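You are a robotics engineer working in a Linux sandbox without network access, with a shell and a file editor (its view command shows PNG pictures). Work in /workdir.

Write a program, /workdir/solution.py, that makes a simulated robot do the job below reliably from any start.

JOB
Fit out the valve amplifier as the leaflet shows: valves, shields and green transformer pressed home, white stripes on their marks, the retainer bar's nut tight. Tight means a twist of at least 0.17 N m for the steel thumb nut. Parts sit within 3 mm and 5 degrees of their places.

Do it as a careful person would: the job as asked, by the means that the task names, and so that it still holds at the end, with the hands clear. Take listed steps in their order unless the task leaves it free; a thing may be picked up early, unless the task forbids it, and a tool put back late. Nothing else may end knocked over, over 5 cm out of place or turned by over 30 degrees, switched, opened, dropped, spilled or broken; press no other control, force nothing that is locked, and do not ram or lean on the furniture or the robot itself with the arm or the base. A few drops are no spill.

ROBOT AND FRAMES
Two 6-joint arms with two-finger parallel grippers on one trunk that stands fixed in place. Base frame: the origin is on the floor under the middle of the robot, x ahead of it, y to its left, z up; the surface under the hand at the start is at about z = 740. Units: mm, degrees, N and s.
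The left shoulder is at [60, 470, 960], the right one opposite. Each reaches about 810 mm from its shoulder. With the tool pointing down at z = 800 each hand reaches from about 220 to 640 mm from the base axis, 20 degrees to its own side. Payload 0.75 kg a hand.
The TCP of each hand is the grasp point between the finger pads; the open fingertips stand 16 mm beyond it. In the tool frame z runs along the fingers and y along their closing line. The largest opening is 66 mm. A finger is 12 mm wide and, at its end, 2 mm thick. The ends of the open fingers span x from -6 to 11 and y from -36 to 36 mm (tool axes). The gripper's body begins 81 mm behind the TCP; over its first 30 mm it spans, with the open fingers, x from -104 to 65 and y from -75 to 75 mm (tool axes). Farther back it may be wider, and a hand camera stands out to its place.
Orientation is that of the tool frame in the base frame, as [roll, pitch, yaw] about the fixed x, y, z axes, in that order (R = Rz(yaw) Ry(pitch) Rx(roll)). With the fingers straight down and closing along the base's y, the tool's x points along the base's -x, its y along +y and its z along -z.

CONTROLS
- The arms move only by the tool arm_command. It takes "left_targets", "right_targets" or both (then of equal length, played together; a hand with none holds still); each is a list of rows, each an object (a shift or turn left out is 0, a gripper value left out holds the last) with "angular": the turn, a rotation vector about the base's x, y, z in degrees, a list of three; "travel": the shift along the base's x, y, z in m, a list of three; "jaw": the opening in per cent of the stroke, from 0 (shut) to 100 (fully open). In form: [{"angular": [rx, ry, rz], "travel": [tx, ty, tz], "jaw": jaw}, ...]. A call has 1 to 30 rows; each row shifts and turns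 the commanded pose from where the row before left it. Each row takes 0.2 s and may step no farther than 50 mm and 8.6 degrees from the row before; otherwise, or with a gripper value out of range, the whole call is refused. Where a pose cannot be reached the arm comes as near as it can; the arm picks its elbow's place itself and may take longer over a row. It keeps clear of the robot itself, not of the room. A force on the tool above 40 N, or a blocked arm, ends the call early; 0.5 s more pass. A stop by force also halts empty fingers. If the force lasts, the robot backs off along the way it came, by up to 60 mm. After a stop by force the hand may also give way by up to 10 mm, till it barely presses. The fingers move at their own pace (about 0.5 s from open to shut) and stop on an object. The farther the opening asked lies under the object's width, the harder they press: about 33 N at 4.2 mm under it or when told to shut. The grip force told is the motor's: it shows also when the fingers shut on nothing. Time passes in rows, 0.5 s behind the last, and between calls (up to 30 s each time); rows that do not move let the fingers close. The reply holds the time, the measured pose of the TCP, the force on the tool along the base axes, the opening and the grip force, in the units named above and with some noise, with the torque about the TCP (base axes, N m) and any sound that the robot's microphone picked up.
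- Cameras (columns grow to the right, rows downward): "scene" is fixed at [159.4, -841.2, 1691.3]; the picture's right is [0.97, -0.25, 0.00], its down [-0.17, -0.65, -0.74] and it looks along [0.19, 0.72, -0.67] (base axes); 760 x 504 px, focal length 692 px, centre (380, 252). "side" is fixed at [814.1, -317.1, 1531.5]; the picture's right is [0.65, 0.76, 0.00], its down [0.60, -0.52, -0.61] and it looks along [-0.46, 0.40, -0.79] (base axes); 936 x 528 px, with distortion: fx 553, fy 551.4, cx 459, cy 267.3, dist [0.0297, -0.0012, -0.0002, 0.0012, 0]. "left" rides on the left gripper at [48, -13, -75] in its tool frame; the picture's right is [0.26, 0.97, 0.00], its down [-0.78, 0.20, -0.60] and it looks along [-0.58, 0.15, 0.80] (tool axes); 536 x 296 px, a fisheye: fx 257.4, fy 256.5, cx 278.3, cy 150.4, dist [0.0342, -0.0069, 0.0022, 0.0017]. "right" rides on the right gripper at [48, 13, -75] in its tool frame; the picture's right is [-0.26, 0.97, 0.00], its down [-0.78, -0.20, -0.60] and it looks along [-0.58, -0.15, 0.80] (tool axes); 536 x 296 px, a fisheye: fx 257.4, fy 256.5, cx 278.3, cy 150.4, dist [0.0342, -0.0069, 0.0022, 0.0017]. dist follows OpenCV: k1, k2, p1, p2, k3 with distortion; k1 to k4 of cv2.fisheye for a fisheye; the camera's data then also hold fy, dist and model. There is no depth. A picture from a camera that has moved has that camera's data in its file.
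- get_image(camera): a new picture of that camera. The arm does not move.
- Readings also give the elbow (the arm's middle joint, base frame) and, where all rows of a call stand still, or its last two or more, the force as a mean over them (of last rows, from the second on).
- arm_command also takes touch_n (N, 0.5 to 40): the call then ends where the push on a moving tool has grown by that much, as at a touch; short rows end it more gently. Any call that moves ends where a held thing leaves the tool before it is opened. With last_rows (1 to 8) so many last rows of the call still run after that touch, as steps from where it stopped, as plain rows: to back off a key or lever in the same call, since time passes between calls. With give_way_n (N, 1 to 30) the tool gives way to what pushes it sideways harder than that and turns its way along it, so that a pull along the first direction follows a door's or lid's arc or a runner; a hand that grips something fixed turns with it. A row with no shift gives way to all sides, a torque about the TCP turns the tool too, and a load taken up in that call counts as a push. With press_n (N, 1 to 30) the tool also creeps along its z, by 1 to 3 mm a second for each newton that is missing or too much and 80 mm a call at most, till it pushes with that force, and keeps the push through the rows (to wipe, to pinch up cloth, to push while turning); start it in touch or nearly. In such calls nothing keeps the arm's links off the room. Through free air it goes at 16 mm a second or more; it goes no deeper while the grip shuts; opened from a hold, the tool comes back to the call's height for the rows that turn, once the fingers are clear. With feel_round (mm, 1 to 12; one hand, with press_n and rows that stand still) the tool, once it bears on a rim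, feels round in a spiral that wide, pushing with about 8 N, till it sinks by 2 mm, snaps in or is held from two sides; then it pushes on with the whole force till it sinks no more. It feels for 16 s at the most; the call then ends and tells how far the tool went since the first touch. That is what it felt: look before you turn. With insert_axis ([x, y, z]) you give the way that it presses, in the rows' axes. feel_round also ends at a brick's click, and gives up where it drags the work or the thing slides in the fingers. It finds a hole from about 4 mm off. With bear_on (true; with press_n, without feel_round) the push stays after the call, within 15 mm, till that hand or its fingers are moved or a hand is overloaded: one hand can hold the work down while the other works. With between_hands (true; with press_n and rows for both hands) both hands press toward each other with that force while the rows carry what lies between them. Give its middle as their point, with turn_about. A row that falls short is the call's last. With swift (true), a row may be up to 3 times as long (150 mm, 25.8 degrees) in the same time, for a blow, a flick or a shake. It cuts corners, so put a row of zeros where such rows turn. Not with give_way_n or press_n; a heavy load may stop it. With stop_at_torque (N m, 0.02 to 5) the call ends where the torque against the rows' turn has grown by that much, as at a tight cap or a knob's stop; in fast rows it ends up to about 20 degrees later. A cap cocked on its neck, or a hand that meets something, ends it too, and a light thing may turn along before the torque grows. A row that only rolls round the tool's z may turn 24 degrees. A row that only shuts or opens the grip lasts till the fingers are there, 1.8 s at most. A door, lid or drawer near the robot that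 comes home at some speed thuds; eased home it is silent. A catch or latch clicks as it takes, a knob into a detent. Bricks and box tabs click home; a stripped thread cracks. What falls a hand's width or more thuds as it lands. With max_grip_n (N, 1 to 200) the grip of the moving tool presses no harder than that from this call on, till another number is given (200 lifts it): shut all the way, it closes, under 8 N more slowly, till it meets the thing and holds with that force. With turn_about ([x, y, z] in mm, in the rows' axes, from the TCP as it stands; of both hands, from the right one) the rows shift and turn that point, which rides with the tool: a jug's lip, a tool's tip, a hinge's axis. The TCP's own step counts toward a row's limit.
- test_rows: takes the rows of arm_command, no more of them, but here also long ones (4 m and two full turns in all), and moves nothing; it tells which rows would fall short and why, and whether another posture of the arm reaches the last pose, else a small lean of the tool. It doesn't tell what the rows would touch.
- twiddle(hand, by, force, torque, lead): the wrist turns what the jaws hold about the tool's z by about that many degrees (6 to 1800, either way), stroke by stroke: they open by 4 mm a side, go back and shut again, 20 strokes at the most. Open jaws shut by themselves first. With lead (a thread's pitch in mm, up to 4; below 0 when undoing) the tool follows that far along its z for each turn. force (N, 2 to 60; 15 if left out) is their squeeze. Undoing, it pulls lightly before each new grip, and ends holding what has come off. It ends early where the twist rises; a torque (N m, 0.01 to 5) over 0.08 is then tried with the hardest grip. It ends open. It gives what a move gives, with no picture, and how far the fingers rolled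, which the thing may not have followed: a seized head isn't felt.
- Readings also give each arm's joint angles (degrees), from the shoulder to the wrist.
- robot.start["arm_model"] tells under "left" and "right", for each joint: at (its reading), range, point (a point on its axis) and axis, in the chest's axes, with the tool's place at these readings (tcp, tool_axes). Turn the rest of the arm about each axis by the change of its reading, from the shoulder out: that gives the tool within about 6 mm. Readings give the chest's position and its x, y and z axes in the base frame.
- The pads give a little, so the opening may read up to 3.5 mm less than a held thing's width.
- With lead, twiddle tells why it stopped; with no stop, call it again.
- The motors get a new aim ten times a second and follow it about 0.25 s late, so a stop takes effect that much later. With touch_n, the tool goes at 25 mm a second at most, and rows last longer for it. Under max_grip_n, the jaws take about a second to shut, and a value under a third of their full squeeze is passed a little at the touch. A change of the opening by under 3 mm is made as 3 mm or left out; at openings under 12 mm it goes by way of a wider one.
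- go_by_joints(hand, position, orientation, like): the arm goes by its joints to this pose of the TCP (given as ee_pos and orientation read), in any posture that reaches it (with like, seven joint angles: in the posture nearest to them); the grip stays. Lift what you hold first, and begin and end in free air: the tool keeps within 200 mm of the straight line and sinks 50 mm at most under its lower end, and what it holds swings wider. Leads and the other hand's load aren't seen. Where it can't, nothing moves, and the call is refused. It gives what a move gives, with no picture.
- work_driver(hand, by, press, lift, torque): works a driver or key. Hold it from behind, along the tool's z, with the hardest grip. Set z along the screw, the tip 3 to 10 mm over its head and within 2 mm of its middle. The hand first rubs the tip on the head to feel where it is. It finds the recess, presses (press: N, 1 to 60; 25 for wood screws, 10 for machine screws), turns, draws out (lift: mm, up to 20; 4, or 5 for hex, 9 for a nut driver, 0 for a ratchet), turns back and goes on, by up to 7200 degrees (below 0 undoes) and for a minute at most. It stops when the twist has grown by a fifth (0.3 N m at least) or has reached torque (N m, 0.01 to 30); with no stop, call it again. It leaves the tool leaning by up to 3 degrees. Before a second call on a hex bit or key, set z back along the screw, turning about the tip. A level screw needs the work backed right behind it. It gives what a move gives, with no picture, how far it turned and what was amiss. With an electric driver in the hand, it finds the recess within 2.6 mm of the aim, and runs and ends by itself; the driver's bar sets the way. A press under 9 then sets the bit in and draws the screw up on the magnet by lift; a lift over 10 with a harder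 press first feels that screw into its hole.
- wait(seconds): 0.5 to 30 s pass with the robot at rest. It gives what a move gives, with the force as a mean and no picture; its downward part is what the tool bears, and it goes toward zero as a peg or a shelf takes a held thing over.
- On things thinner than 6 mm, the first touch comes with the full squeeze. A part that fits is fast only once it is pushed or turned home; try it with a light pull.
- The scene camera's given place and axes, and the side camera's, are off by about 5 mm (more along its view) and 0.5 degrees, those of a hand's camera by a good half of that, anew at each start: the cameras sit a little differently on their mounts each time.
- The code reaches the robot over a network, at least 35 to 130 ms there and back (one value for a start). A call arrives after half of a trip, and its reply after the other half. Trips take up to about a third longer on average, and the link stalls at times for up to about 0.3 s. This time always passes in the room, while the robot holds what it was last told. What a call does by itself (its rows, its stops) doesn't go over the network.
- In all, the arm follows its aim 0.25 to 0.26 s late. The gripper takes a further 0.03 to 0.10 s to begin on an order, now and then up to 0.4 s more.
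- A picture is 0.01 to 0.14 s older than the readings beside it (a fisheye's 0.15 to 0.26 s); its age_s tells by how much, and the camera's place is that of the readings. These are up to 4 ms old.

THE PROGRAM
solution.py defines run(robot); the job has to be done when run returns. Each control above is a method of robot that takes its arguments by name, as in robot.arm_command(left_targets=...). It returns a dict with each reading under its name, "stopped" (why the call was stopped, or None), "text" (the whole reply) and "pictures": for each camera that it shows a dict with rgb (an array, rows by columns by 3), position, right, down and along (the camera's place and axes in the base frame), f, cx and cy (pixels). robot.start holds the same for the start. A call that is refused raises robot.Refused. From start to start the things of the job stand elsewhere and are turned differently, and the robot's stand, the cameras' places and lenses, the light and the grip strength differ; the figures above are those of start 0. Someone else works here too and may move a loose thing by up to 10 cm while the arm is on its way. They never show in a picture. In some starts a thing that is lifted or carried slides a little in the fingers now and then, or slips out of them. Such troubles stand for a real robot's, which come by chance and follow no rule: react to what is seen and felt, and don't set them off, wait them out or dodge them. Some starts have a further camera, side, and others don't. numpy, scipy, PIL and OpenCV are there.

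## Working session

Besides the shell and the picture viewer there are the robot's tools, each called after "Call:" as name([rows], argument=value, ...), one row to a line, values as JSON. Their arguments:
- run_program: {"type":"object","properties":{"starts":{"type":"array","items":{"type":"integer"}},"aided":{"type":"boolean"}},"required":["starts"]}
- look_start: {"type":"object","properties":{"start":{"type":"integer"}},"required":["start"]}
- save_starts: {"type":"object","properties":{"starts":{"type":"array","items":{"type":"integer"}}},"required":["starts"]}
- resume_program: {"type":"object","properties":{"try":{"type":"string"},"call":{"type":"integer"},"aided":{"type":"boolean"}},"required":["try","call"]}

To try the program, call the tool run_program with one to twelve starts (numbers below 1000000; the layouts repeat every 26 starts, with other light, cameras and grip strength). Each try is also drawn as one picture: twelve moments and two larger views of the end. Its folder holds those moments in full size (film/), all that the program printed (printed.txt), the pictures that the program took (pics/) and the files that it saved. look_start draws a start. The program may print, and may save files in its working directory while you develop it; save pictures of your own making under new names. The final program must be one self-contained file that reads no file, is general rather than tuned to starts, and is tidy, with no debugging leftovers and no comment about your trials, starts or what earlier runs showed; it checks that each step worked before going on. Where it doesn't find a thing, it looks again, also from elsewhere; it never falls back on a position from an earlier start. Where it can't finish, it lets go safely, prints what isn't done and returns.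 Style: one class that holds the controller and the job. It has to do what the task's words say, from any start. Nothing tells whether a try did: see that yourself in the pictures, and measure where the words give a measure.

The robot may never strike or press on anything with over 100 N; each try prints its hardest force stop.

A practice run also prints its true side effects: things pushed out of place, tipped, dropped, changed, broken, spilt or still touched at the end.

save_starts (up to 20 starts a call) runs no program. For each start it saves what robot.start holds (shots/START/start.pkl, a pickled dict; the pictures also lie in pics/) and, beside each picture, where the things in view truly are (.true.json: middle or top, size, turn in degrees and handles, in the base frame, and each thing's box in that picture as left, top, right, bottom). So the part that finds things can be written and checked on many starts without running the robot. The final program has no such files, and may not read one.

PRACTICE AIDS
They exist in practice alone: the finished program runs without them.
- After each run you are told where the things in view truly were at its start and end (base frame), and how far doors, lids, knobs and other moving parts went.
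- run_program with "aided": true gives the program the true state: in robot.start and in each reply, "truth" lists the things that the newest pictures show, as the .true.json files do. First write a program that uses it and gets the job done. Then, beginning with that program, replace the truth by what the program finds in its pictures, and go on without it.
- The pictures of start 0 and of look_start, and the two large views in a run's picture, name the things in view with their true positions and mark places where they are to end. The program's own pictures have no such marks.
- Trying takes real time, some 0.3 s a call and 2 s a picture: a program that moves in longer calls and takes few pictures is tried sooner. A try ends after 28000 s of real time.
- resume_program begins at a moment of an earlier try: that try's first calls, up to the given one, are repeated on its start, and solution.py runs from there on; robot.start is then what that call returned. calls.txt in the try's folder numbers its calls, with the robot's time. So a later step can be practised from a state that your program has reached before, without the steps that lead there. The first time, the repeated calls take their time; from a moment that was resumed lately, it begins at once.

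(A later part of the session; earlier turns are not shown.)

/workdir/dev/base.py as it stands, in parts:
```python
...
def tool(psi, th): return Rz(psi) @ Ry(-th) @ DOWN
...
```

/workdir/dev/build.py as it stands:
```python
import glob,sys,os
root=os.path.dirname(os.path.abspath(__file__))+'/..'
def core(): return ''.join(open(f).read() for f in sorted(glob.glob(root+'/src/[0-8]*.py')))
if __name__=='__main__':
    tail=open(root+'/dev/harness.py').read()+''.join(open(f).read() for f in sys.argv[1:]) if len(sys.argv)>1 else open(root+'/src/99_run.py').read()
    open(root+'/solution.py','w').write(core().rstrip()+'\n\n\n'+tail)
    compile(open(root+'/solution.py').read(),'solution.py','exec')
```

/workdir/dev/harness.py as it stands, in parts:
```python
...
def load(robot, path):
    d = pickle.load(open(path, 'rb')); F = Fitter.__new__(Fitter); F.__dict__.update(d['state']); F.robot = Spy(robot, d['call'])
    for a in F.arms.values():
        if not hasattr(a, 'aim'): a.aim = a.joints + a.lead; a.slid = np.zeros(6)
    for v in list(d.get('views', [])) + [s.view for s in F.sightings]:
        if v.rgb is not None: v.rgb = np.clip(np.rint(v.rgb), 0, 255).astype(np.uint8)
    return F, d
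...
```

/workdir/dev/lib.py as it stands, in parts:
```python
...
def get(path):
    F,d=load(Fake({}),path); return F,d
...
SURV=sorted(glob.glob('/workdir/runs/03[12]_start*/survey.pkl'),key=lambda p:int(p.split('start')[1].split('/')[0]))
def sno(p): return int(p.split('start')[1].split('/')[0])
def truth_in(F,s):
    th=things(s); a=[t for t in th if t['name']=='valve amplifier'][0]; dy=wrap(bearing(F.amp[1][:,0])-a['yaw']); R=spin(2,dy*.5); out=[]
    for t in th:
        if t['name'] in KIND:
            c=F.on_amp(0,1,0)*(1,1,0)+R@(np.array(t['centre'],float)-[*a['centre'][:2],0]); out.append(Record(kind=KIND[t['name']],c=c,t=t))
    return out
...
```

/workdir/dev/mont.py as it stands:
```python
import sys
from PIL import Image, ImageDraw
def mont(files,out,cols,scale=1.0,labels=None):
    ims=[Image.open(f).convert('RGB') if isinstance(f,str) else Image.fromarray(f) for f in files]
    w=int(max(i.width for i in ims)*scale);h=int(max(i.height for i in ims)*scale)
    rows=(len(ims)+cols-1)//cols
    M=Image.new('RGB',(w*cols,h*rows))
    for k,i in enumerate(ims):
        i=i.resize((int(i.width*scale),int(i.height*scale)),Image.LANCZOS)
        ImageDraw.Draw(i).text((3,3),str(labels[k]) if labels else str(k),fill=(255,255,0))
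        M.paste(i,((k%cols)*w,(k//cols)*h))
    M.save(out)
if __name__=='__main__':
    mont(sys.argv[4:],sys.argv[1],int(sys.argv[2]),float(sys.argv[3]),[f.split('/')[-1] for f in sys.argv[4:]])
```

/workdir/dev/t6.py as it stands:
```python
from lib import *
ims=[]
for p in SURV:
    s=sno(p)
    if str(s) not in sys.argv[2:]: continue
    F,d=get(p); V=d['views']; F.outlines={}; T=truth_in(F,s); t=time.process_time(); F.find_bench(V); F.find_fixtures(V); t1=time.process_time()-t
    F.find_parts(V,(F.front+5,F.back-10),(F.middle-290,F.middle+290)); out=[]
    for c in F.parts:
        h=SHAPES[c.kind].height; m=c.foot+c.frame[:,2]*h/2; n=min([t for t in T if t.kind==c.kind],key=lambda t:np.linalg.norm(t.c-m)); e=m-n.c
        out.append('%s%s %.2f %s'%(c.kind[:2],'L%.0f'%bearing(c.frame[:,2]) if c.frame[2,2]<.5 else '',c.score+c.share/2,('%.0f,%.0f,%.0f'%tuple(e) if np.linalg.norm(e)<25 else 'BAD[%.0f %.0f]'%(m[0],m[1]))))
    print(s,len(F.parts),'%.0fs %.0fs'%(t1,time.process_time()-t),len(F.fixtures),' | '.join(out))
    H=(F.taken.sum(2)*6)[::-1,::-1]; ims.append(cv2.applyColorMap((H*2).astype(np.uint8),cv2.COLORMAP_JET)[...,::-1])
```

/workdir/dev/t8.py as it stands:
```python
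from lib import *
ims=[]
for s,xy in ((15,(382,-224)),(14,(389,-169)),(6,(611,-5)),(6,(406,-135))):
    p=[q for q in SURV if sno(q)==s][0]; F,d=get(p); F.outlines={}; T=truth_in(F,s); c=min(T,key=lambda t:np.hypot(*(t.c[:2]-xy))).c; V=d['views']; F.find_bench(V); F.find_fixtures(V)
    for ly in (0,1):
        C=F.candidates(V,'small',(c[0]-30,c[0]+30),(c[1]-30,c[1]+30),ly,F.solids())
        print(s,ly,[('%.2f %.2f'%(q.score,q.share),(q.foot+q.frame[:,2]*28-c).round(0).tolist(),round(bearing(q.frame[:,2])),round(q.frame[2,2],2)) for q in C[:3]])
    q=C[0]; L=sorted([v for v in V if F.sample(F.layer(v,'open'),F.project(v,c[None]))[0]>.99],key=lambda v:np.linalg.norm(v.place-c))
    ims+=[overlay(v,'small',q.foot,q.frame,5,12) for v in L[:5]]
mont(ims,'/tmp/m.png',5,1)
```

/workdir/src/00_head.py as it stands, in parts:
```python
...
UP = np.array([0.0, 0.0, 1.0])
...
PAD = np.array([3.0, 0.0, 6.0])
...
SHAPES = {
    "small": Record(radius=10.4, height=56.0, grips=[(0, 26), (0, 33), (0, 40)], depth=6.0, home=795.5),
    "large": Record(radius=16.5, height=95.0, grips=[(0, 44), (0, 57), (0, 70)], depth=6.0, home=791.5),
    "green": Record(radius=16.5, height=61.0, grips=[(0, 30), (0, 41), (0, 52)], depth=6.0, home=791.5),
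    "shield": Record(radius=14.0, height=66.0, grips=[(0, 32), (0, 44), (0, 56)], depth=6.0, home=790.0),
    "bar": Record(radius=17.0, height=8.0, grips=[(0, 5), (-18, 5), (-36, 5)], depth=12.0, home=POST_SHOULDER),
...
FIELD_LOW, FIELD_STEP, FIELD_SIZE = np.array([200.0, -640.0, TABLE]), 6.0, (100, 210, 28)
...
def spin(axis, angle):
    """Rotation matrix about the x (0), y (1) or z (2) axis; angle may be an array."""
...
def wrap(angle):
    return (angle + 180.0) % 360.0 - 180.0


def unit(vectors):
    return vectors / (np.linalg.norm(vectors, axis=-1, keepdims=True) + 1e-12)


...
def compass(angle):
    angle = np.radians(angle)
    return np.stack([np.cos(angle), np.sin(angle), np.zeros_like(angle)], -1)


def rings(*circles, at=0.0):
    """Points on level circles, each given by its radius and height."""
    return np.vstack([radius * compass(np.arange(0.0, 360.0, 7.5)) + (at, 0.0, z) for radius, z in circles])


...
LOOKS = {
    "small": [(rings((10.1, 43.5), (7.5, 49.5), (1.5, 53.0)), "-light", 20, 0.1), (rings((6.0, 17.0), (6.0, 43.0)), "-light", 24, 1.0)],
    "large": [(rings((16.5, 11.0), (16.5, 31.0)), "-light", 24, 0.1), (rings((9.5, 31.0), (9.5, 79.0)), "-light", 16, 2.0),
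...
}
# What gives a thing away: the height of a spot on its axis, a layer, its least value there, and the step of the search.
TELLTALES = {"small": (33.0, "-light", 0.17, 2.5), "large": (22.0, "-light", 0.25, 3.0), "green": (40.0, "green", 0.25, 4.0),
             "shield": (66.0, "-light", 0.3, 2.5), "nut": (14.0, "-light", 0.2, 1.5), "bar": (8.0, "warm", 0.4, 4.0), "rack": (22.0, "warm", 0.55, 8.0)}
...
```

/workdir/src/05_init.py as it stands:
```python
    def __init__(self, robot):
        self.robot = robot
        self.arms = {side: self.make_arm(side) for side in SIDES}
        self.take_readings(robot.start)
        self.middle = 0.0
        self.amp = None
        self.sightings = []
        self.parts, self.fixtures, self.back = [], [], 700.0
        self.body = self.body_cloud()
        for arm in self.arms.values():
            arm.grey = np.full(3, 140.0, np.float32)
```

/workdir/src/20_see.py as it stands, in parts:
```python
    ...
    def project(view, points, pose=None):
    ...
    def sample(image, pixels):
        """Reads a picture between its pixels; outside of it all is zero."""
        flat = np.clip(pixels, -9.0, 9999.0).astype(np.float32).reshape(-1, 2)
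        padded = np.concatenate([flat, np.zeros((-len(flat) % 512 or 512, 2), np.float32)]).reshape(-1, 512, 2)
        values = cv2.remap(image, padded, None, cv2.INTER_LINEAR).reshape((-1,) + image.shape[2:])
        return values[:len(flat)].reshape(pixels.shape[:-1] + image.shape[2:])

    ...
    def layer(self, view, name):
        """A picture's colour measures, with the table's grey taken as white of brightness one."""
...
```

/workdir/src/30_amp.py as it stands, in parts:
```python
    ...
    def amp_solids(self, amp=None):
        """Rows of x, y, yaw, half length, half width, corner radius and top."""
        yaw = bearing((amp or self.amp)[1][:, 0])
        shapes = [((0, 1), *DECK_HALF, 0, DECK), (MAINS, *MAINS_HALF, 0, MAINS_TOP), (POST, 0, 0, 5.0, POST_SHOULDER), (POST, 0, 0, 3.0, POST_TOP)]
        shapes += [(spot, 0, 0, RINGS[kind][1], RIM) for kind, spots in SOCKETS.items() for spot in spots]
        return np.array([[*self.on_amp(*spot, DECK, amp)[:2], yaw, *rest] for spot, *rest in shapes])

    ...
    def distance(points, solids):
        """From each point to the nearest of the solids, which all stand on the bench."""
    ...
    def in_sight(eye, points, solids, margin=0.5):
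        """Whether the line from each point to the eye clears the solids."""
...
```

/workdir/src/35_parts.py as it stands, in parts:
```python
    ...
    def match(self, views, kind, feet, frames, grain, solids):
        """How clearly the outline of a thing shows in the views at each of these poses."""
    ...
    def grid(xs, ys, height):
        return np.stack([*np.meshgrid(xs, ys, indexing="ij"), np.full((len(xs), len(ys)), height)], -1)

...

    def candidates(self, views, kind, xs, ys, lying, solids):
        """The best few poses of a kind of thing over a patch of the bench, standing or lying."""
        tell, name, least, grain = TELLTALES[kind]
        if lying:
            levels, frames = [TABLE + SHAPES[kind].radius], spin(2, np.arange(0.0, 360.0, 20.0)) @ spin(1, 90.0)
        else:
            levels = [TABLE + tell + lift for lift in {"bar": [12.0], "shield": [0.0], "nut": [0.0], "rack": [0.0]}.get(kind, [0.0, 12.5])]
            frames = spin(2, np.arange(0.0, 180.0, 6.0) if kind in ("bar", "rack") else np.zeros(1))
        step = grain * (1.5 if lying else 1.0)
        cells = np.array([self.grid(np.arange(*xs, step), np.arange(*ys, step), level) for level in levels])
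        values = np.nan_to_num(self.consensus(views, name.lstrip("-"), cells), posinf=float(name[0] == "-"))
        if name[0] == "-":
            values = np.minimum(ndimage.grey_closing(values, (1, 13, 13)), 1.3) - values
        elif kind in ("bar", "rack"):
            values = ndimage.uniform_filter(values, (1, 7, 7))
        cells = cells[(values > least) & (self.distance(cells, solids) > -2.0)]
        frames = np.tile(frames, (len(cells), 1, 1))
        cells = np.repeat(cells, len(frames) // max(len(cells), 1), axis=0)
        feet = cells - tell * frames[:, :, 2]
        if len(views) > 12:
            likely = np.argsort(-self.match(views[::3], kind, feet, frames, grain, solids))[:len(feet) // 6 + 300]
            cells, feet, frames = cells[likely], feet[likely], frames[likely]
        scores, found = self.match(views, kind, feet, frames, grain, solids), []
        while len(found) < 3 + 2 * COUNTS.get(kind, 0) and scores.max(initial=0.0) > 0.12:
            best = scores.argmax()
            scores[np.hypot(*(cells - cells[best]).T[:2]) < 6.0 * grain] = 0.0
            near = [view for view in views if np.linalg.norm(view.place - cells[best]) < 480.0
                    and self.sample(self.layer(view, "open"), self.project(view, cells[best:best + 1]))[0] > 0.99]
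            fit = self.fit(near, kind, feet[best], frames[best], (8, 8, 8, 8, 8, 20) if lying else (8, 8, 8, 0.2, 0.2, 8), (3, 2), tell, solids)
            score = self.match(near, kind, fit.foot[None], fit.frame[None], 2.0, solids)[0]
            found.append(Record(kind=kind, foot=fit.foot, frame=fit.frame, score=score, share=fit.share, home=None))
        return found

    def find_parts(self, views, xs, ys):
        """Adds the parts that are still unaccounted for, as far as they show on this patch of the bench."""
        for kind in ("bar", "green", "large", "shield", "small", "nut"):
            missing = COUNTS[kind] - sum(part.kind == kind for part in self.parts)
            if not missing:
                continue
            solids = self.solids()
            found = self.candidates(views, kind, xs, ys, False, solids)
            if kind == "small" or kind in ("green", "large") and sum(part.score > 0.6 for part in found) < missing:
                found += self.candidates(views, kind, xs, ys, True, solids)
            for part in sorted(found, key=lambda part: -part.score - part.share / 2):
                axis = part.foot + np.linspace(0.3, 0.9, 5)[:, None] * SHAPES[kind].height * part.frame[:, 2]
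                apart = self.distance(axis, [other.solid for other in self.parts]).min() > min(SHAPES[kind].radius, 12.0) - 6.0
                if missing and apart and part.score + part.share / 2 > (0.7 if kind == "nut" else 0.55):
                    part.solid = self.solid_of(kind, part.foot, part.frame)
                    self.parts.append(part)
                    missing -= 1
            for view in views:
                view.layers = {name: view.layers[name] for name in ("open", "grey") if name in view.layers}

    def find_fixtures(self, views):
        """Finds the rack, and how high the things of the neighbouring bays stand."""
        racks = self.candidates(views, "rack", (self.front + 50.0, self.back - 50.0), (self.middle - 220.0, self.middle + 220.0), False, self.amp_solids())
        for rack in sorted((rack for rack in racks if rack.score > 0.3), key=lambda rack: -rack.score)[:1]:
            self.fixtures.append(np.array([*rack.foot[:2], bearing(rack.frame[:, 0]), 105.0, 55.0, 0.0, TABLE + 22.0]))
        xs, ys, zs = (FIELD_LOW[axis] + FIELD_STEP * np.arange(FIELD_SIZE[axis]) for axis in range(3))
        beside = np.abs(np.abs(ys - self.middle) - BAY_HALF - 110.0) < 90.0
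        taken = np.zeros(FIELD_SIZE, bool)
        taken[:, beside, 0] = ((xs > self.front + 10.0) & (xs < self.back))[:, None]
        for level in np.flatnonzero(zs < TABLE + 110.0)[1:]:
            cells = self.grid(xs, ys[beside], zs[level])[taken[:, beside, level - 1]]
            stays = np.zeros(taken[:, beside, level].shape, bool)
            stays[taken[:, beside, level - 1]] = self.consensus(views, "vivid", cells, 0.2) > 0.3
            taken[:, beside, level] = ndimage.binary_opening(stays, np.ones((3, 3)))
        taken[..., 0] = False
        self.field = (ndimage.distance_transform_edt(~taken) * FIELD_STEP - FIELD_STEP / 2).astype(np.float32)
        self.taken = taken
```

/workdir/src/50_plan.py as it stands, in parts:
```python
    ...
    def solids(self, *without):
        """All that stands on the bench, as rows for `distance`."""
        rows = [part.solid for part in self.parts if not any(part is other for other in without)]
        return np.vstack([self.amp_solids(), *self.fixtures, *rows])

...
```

View /tmp/m.png

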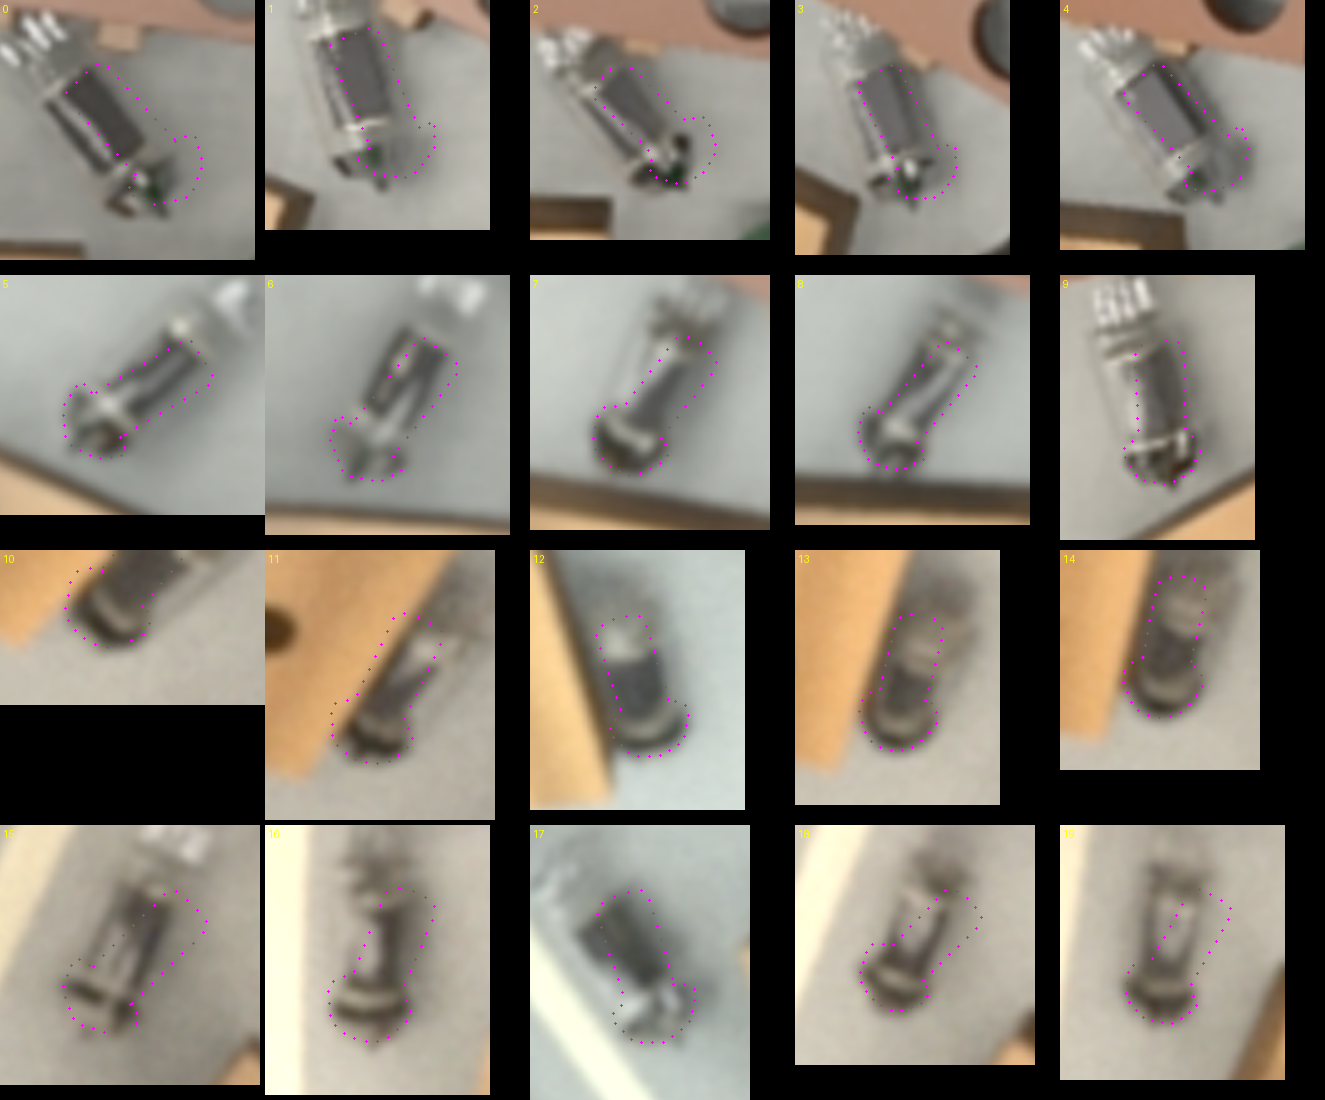

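```bash
cd /workdir; python3 - <<'E'
s=open('/workdir/src/35_parts.py').read()
a=s.index("            fit = self.fit(near, kind, feet[best]"); b=s.index("            score = self.match(near")
s=s[:a]+'''            foot, frame = self.home_in(near, kind, feet[best], frames[best], step / 2.5, 2, solids)
            fit = self.fit(near, kind, foot, frame, (3, 3, 2, 2, 2, 5) if lying else (8, 8, 8, 0.2, 0.2, 8), (2, 2) if lying else (3, 2), tell, solids)
'''+s[b:]
s=s.replace('''    def candidates(self''','''    def home_in(self, views, kind, foot, frame, step, count, solids):
        """The best match among the poses a few steps aside of this one."""
        tell, steps = TELLTALES[kind][0], step * np.arange(-count, count + 1.0)
        turns = np.arange(-15.0, 16.0, 5.0) if frame[2, 2] < 0.7 else np.arange(-4.0, 5.0, 2.0) if kind == "bar" else np.zeros(1)
        frames = np.tile(spin(2, turns) @ frame, (len(steps) ** 2, 1, 1))
        feet = np.repeat(self.grid(steps, steps, 0.0).reshape(-1, 3), len(turns), axis=0) + foot + tell * (frame[:, 2] - frames[:, :, 2])
        best = self.match(views, kind, feet, frames, max(step, 2.0), solids).argmax()
        return feet[best], frames[best]

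    def candidates(self''')
s=s.replace("> min(SHAPES[kind].radius, 12.0) - 6.0","> min(SHAPES[kind].radius, 12.0) - (4.0 if part.frame[2, 2] > 0.7 else 8.0)")
open('/workdir/src/35_parts.py','w').write(s)
s=open('/workdir/src/00_head.py').read()
s=s.replace('(rings((6.0, 17.0), (6.0, 43.0)), "-light", 24, 1.0)','(rings((6.5, 17.0), (6.5, 43.0)), "-light", 24, 1.0)')
open('/workdir/src/00_head.py','w').write(s)
E
cd dev; python3 t8.py;  (python3 t6.py /tmp/a.png 0 1 2 3 4 5 6 > /tmp/a.txt 2>&1 & python3 t6.py /tmp/m.png 7 10 14 15 16 17 18 > /tmp/b.txt 2>&1; wait); cat /tmp/a.txt /tmp/b.txt | sed 's/ba [^|]*| gr [^|]*| la [^|]*| la [^|]*| sh [^|]*| sh [^|]*|//'
```

```text
15 0 [('0.19 0.28', [-30.0, 30.0, 19.0], -15, np.float64(1.0)), ('0.17 0.31', [-15.0, 1.0, 18.0], 93, np.float64(1.0)), ('0.22 0.27', [22.0, 9.0, 12.0], -120, np.float64(1.0))]
15 1 [('0.46 0.55', [-1.0, 3.0, 2.0], 43, np.float64(-0.03)), ('0.41 0.53', [-10.0, -3.0, 2.0], 45, np.float64(-0.0)), ('0.31 0.31', [24.0, 8.0, 0.0], -43, np.float64(0.02))]
14 0 [('0.27 0.34', [21.0, -7.0, 16.0], 124, np.float64(1.0)), ('0.23 0.36', [1.0, 8.0, 12.0], -107, np.float64(1.0)), ('0.08 0.20', [22.0, 28.0, 32.0], 180, np.float64(1.0))]
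14 1 [('0.52 0.72', [2.0, -1.0, -2.0], -27, np.float64(0.03)), ('0.38 0.50', [31.0, -1.0, -1.0], -153, np.float64(-0.01)), ('0.33 0.50', [-8.0, 4.0, -2.0], -6, np.float64(-0.0))]
6 0 [('0.26 0.32', [-28.0, -2.0, 14.0], -27, np.float64(1.0)), ('0.28 0.30', [-2.0, -5.0, 14.0], -77, np.float64(1.0))]
6 1 [('0.44 0.52', [-1.0, -2.0, -2.0], -8, np.float64(0.05)), ('0.48 0.26', [-29.0, -10.0, 2.0], 165, np.float64(-0.01)), ('0.35 0.35', [-14.0, -11.0, 3.0], 3, np.float64(-0.01))]
6 0 [('0.21 0.33', [-8.0, 10.0, 16.0], -97, np.float64(1.0)), ('0.10 0.19', [-12.0, 24.0, 28.0], 20, np.float64(1.0))]
6 1 [('0.60 0.77', [-1.0, 0.0, -1.0], 0, np.float64(0.03)), ('0.40 0.50', [-12.0, 1.0, -2.0], -6, np.float64(-0.01)), ('0.32 0.35', [14.0, 3.0, -0.0], -42, np.float64(-0.01))]
0 11 2s 14s 1  sh 1.14 0,1,-1 | sm 1.14 1,0,0 | sm 1.13 1,-1,-1 | sm 1.13 0,-0,1 | nu 1.10 1,0,0
1 11 2s 13s 1  sh 1.04 -0,-2,-1 | sm 1.11 1,-1,1 | smL66 1.00 2,1,-1 | sm 0.95 3,-1,1 | nu 1.07 -1,-1,-2
2 11 2s 12s 1  sh 0.91 0,1,-1 | sm 1.08 0,-0,1 | sm 1.06 1,-0,1 | sm 0.88 1,0,1 | nu 1.12 0,1,-2
3 10 2s 12s 1  sh 1.08 -0,-1,-0 | sm 1.26 0,1,1 | sm 1.23 2,1,2 | sm 1.23 3,1,1
4 11 2s 14s 1  sh 1.16 1,0,-1 | sm 1.23 1,1,1 | sm 1.09 0,-0,1 | smL107 1.02 1,-0,-1 | nu 1.21 1,-0,-1
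5 9 2s 12s 1  sm 1.10 1,1,1 | sm 1.03 1,0,1 | sm 0.92 1,-1,1
6 11 2s 17s 1  sh 0.97 0,2,-1 | smL-53 0.99 -0,0,-2 | smL0 0.99 -1,0,-1 | smL-4 0.67 BAD[547 -16] | nu 1.01 -1,1,-2
7 11 2s 16s 1  sh 0.90 -1,0,0 | sm 1.12 0,-1,1 | sm 0.97 0,-1,1 | sm 0.94 1,-2,0 | nu 0.99 0,-1,-1
10 11 2s 14s 1  sh 1.05 1,1,-1 | sm 1.15 -0,0,0 | sm 1.09 0,0,0 | sm 1.00 -1,-1,-0 | nu 1.05 0,0,-0
14 11 2s 14s 1  sh 1.13 -1,-1,-0 | sm 1.18 1,-1,1 | sm 0.99 1,-1,1 | smL-84 0.75 BAD[524 216] | nu 1.10 2,-2,-2
15 11 2s 14s 1  sh 0.90 -0,-1,-1 | sm 1.19 2,-1,0 | sm 0.80 1,-2,1 | smL5 0.77 BAD[519 -229] | nu 1.15 0,-2,-1
16 11 2s 18s 1  sh 1.13 -1,0,-1 | sm 1.27 1,0,2 | sm 0.96 0,-1,1 | smL180 0.71 BAD[611 -275] | nu 1.18 -0,-0,-1
17 11 2s 14s 1  sh 1.07 0,1,-1 | sm 1.28 -0,-0,1 | sm 1.10 -1,1,1 | smL-83 1.05 -1,-1,0 | nu 1.17 0,0,-1
18 11 2s 14s 1  sh 0.93 -0,1,-1 | sm 1.24 -0,1,2 | sm 1.06 -0,-0,0 | smL150 0.96 0,-0,-0 | nu 1.23 0,-0,-0
```

```bash
cd /workdir; python3 - <<'E'
s=open('/workdir/src/35_parts.py').read()
a=s.index("        if len(views) > 12:"); b=s.index("        scores, found = ")
s=s[:a]+s[b:]
s=s.replace("cells = cells[(values > least) & (self.distance(cells, solids) > -2.0)]","cells = cells[(values > least) & (np.minimum(self.distance(cells, solids), self.beside(cells)) > (6.0 if lying else 0.0))]")
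s=s.replace('''        self.taken = taken
''','''
    def beside(self, points):
        """From each point to the things of the neighbouring bays."""
        cells = np.clip(np.rint((points - FIELD_LOW) / FIELD_STEP), 0, np.array(FIELD_SIZE) - 1).astype(np.int16)
        return self.field[cells[..., 0], cells[..., 1], cells[..., 2]]
''')
s=s.replace("apart = self.distance(axis, [other.solid for other in self.parts]).min() >","apart = self.distance(axis, self.solids()).min() >")
s=s.replace("np.linspace(0.3, 0.9, 5)[:, None] * SHAPES[kind].height","np.linspace(0.45, 0.9, 5)[:, None] * SHAPES[kind].height")
open('/workdir/src/35_parts.py','w').write(s)
s=open('/workdir/src/05_init.py').read()
s=s.replace("        self.body =","        self.front, self.field, self.outlines = 240.0, np.full(FIELD_SIZE, 99.0, np.float32), {}\n        self.body =")
open('/workdir/src/05_init.py','w').write(s)
s=open('/workdir/dev/harness.py').read()
s=s.replace("    for a in F.arms.values():\n        if not hasattr(a, 'aim')","    F.outlines = {}\n    if not hasattr(F, 'field'): F.field = np.full(FIELD_SIZE, 99.0, np.float32)\n    for a in F.arms.values():\n        if not hasattr(a, 'aim')")
open('/workdir/dev/harness.py','w').write(s)
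E
sed -i '/H=(F.taken/d' dev/t6.py
cd dev;  (python3 t6.py /tmp/a.png 0 1 2 3 4 5 6 > /tmp/a.txt 2>&1 & python3 t6.py /tmp/m.png 7 10 14 15 16 17 18 > /tmp/b.txt 2>&1; wait); cat /tmp/a.txt /tmp/b.txt | sed 's/ba [^|]*| gr [^|]*| la [^|]*| la [^|]*| sh [^|]*| sh [^|]*|//'
```

```text
0 11 3s 14s 1  sh 1.14 0,1,-1 | sm 1.14 1,0,0 | sm 1.13 1,-1,-1 | sm 1.13 0,-0,1 | nu 1.10 1,0,0
1 11 4s 15s 1  sh 1.04 -0,-2,-1 | sm 1.11 1,-1,1 | smL66 1.00 2,1,-1 | sm 0.95 3,-1,1 | nu 1.07 -1,-1,-2
2 11 3s 14s 1  sh 0.91 0,1,-1 | sm 1.08 0,-0,1 | sm 1.06 1,-0,1 | sm 0.88 1,0,1 | nu 1.12 0,1,-2
3 10 3s 13s 1  sh 1.08 -0,-1,-0 | sm 1.26 0,1,1 | sm 1.23 2,1,2 | sm 1.23 3,1,1
4 11 2s 12s 1  sh 1.16 1,0,-1 | sm 1.23 1,1,1 | sm 1.09 0,-0,1 | smL107 1.02 1,-0,-1 | nu 1.21 1,-0,-1
5 10 2s 11s 1  sh 1.08 -0,-0,0 | sm 1.10 1,1,1 | sm 1.03 1,0,1 | sm 0.92 1,-1,1
6 11 3s 14s 1  sh 0.97 0,2,-1 | smL-53 0.99 -0,0,-2 | smL0 0.99 -1,0,-1 | smL-179 0.81 BAD[594 -185] | nu 1.01 -1,1,-2
7 11 3s 18s 1  sh 0.90 -1,0,0 | sm 1.12 0,-1,1 | sm 0.97 0,-1,1 | sm 0.94 1,-2,0 | nu 0.99 0,-1,-1
10 11 2s 16s 1  sh 1.05 1,1,-1 | sm 1.15 -0,0,0 | sm 1.09 0,0,0 | sm 0.97 -1,-0,0 | nu 1.05 0,0,-0
14 11 2s 12s 1  sh 1.13 -1,-1,-0 | sm 1.18 1,-1,1 | sm 0.99 1,-1,1 | smL-27 0.88 2,-1,-2 | nu 1.10 2,-2,-2
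15 11 3s 13s 1  sh 0.90 -0,-1,-1 | sm 1.19 2,-1,0 | sm 0.80 1,-2,1 | smL42 0.74 -1,3,2 | nu 1.15 0,-2,-1
16 11 2s 13s 1  sh 1.13 -1,0,-1 | sm 1.27 1,0,2 | sm 1.06 -0,-1,2 | sm 0.96 0,-1,1 | nu 1.18 -0,-0,-1
17 11 2s 13s 1  sh 1.07 0,1,-1 | sm 1.28 -0,-0,1 | sm 1.10 -1,1,1 | smL-83 1.05 -1,-1,0 | nu 1.17 0,0,-1
18 11 3s 13s 1  sh 0.93 -0,1,-1 | sm 1.24 -0,1,2 | sm 1.06 -0,-0,0 | smL150 0.96 0,-0,-0 | nu 1.23 0,-0,-0
```

```bash
cd /workdir; cat >> src/35_parts.py <<'E'

    def stripe_signs(self, views, kind, foot, frame, solids=()):
        """For each degree round a keyed part's own axes: how much it looks like the stripe, and how well it is seen."""
        angles = np.arange(360.0)
        total, weight = np.zeros(360), np.zeros(360)
        for view in views:
            for radii, heights in STRIPES[kind]:
                points = foot + (np.array(radii)[..., None] * compass(angles)[:, None] + np.array(heights)[..., None] * UP) @ frame.T
                normals = (compass(angles) if np.ndim(heights) else np.tile(UP, (360, 1))) @ frame.T
                pixels, middles = self.project(view, points), points.mean(1)
                facing = np.sum(normals * unit((view.place - middles) @ (np.eye(3) - np.ndim(heights) * np.outer(frame[:, 2], frame[:, 2]))), axis=1)
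                shade = self.sample(self.layer(view, "light" if kind == "large" else "green"), pixels) * (1.0 if kind == "large" else -1.0)
                inside = ndimage.uniform_filter1d(shade, 7, axis=0, mode="wrap")
                flank = 11 if np.ndim(heights) else 20
                ridge = np.quantile(inside - np.maximum(np.roll(shade, flank, 0), np.roll(shade, -flank, 0)), 0.35, axis=1)
                width = np.linalg.norm(np.roll(pixels, 6, 0) - np.roll(pixels, -6, 0), axis=2).mean(1)
                seen = (self.sample(self.layer(view, "open"), pixels).min(1) > 0.99) & (facing > 0.35) & self.in_sight(view.place, middles, solids)
                trust = seen * np.clip(width / 6.0 - 0.25, 0.0, 1.0) * np.clip(np.linalg.norm(pixels[:, 0] - pixels[:, -1], axis=1) / 12.0, 0.0, 1.0)
                total += trust * np.clip(ridge, -0.3, 0.3)
                weight += trust
        return total, weight
E
python3 - <<'E'
s=open('/workdir/src/00_head.py').read()
s=s.replace('''# What gives''','''# Where the stripes run on the keyed parts, as radii and heights.
STRIPES = {"large": [(16.7, np.linspace(14.0, 28.0, 6)), (16.0, np.linspace(48.0, 72.0, 6))],
           "green": [(16.7, np.linspace(20.0, 56.0, 6)), (np.linspace(9.0, 14.0, 6), 61.0)]}
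# What gives''')
open('/workdir/src/00_head.py','w').write(s)
E
cat > dev/t9.py <<'E'
from lib import *
for p in SURV:
    s=sno(p); F,d=get(p); V=d['views']; T=truth_in(F,s); out=[]
    for t in T:
        if t.kind in STRIPES:
            foot=t.c.copy(); foot[2]=t.t['foot_top_z'][0]
            near=[v for v in V if np.linalg.norm(v.place-foot)<480 and F.sample(F.layer(v,'open'),F.project(v,t.c[None]))[0]>.99]
            r=F.fit(near,t.kind,foot,np.eye(3),(8,8,8,.2,.2,.1),(4,3,2)); a,w=F.stripe_signs(near,t.kind,r.foot,r.frame,F.amp_solids())
            sc=ndimage.gaussian_filter1d(a/(w+.5),2,mode='wrap'); b=sc.argmax(); tr=int(t.t['yaw']-90)%360; o=sc.copy(); o[abs(wrap(np.arange(360)-b))<25]=-9
            out.append('%s true %4d w%.1f | err %4d sc %.2f 2nd %.2f'%(t.kind[:2],wrap(tr),w[tr],wrap(b-tr),sc[b],o.max()))
    print(s,'   '.join(sorted(out)))
ims=[]
for p,i,kind in (('019_start0/near',0,'green'),('019_start0/near',3,'green'),('025_start0/done',1,'large'),('025_start0/done',3,'large'),('025_start0/done',4,'large')):
    F,d=get(f'../runs/{p}.pkl'); v=d['views'][i]; c=v.tool[0]+v.tool[1]@PAD
    g=np.stack(np.meshgrid(np.arange(-8,9.),np.arange(-8,9.),np.arange(-75,-25,2.)),-1).reshape(-1,3)+c
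    sc=F.match([v],kind,g,np.tile(np.eye(3),(len(g),1,1)),1.5,[]); r=F.fit([v],kind,g[sc.argmax()],np.eye(3),(5,5,5,2,2,.1))
    a,w=F.stripe_signs([v],kind,r.foot,r.frame); sc=ndimage.gaussian_filter1d(a/(w+.5),2,mode='wrap'); b=sc.argmax(); o=sc.copy(); o[abs(wrap(np.arange(360)-b))<25]=-9
    print(kind,r.share,b,sc[b],o.max(),w[b],sc[b-10:b+11:2])
E
cd dev; python3 t9.py
```

```text
0 gr true -155 w0.7 | err   -9 sc 0.04 2nd -0.00   la true   -5 w0.0 | err    5 sc 0.00 2nd 0.00   la true -125 w2.1 | err    1 sc 0.06 2nd 0.00
1 gr true   75 w0.2 | err   -3 sc 0.03 2nd -0.00   la true  145 w3.5 | err    2 sc 0.14 2nd 0.00   la true -130 w1.8 | err    1 sc 0.11 2nd 0.00
2 gr true   86 w0.8 | err   -1 sc 0.09 2nd -0.00   la true  143 w4.0 | err    1 sc 0.13 2nd 0.00   la true -132 w2.0 | err   -1 sc 0.03 2nd 0.00
3 gr true -178 w2.0 | err    0 sc 0.14 2nd -0.00   la true   -1 w0.0 | err    1 sc 0.00 2nd -0.00   la true -149 w1.1 | err   -1 sc 0.04 2nd 0.00
4 gr true -159 w0.9 | err    0 sc 0.06 2nd -0.01   la true -102 w1.7 | err    2 sc 0.07 2nd 0.00   la true -125 w1.3 | err    2 sc 0.05 2nd 0.00
5 gr true -155 w0.6 | err   -9 sc 0.05 2nd -0.01   la true  112 w0.4 | err   -1 sc 0.03 2nd 0.00   la true  155 w1.2 | err -125 sc -0.01 2nd -0.02
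6 gr true -163 w2.2 | err   -5 sc 0.05 2nd -0.01   la true   85 w0.5 | err  -85 sc 0.00 2nd 0.00   la true  -93 w0.3 | err    1 sc 0.05 2nd 0.00
7 gr true -153 w0.8 | err   -4 sc 0.02 2nd -0.00   la true   69 w0.2 | err  -69 sc 0.00 2nd 0.00   la true  -89 w1.0 | err   -5 sc 0.01 2nd -0.00
10 gr true -152 w0.1 | err  -13 sc 0.00 2nd 0.00   la true  -12 w0.0 | err   12 sc 0.00 2nd 0.00   la true -160 w1.7 | err    1 sc 0.07 2nd 0.00
14 gr true -155 w0.7 | err   -1 sc 0.08 2nd -0.00   la true  -89 w1.1 | err   89 sc 0.00 2nd 0.00   la true  103 w0.6 | err -103 sc 0.00 2nd 0.00
15 gr true   74 w0.9 | err    2 sc 0.09 2nd -0.00   la true   15 w0.0 | err  -15 sc 0.00 2nd 0.00   la true -103 w0.0 | err  103 sc 0.00 2nd 0.00
16 gr true  -55 w0.8 | err    3 sc 0.10 2nd -0.00   la true -129 w0.9 | err    4 sc 0.00 2nd 0.00   la true -162 w2.6 | err    0 sc 0.20 2nd 0.00
17 gr true -180 w0.9 | err    2 sc 0.04 2nd -0.00   la true  -36 w0.3 | err   36 sc 0.00 2nd -0.00   la true  149 w3.5 | err    0 sc 0.10 2nd 0.00
18 gr true   -4 w0.4 | err    3 sc 0.04 2nd -0.00   la true -102 w1.2 | err  102 sc 0.00 2nd 0.00   la true -130 w2.7 | err   -2 sc 0.09 2nd 0.00
green 0.8541666666666666 201 0.1691837788645429 0.011033056617245626 1.8460256274557063 [-0.19 -0.12 -0.02  0.08  0.14  0.17  0.16  0.13  0.1   0.04 -0.02]
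green 0.7352941176470589 174 0.06948832255053805 0.0 1.9749502750846093 [-0.02 -0.01 -0.    0.02  0.05  0.07  0.04 -0.03 -0.09 -0.15 -0.2 ]
large 0.6739130434782609 194 0.21992462906296506 0.0 2.0 [-0.22 -0.17 -0.06  0.08  0.18  0.22  0.19  0.1  -0.04 -0.16 -0.22]
large 0.7619047619047619 194 0.22112550145443938 0.0 2.0 [-0.22 -0.17 -0.06  0.08  0.19  0.22  0.19  0.09 -0.05 -0.16 -0.22]
large 0.6666666666666666 111 0.21451854487293315 0.010275652156956649 2.0 [-0.22 -0.16 -0.06  0.07  0.18  0.21  0.18  0.09 -0.04 -0.15 -0.21]
```

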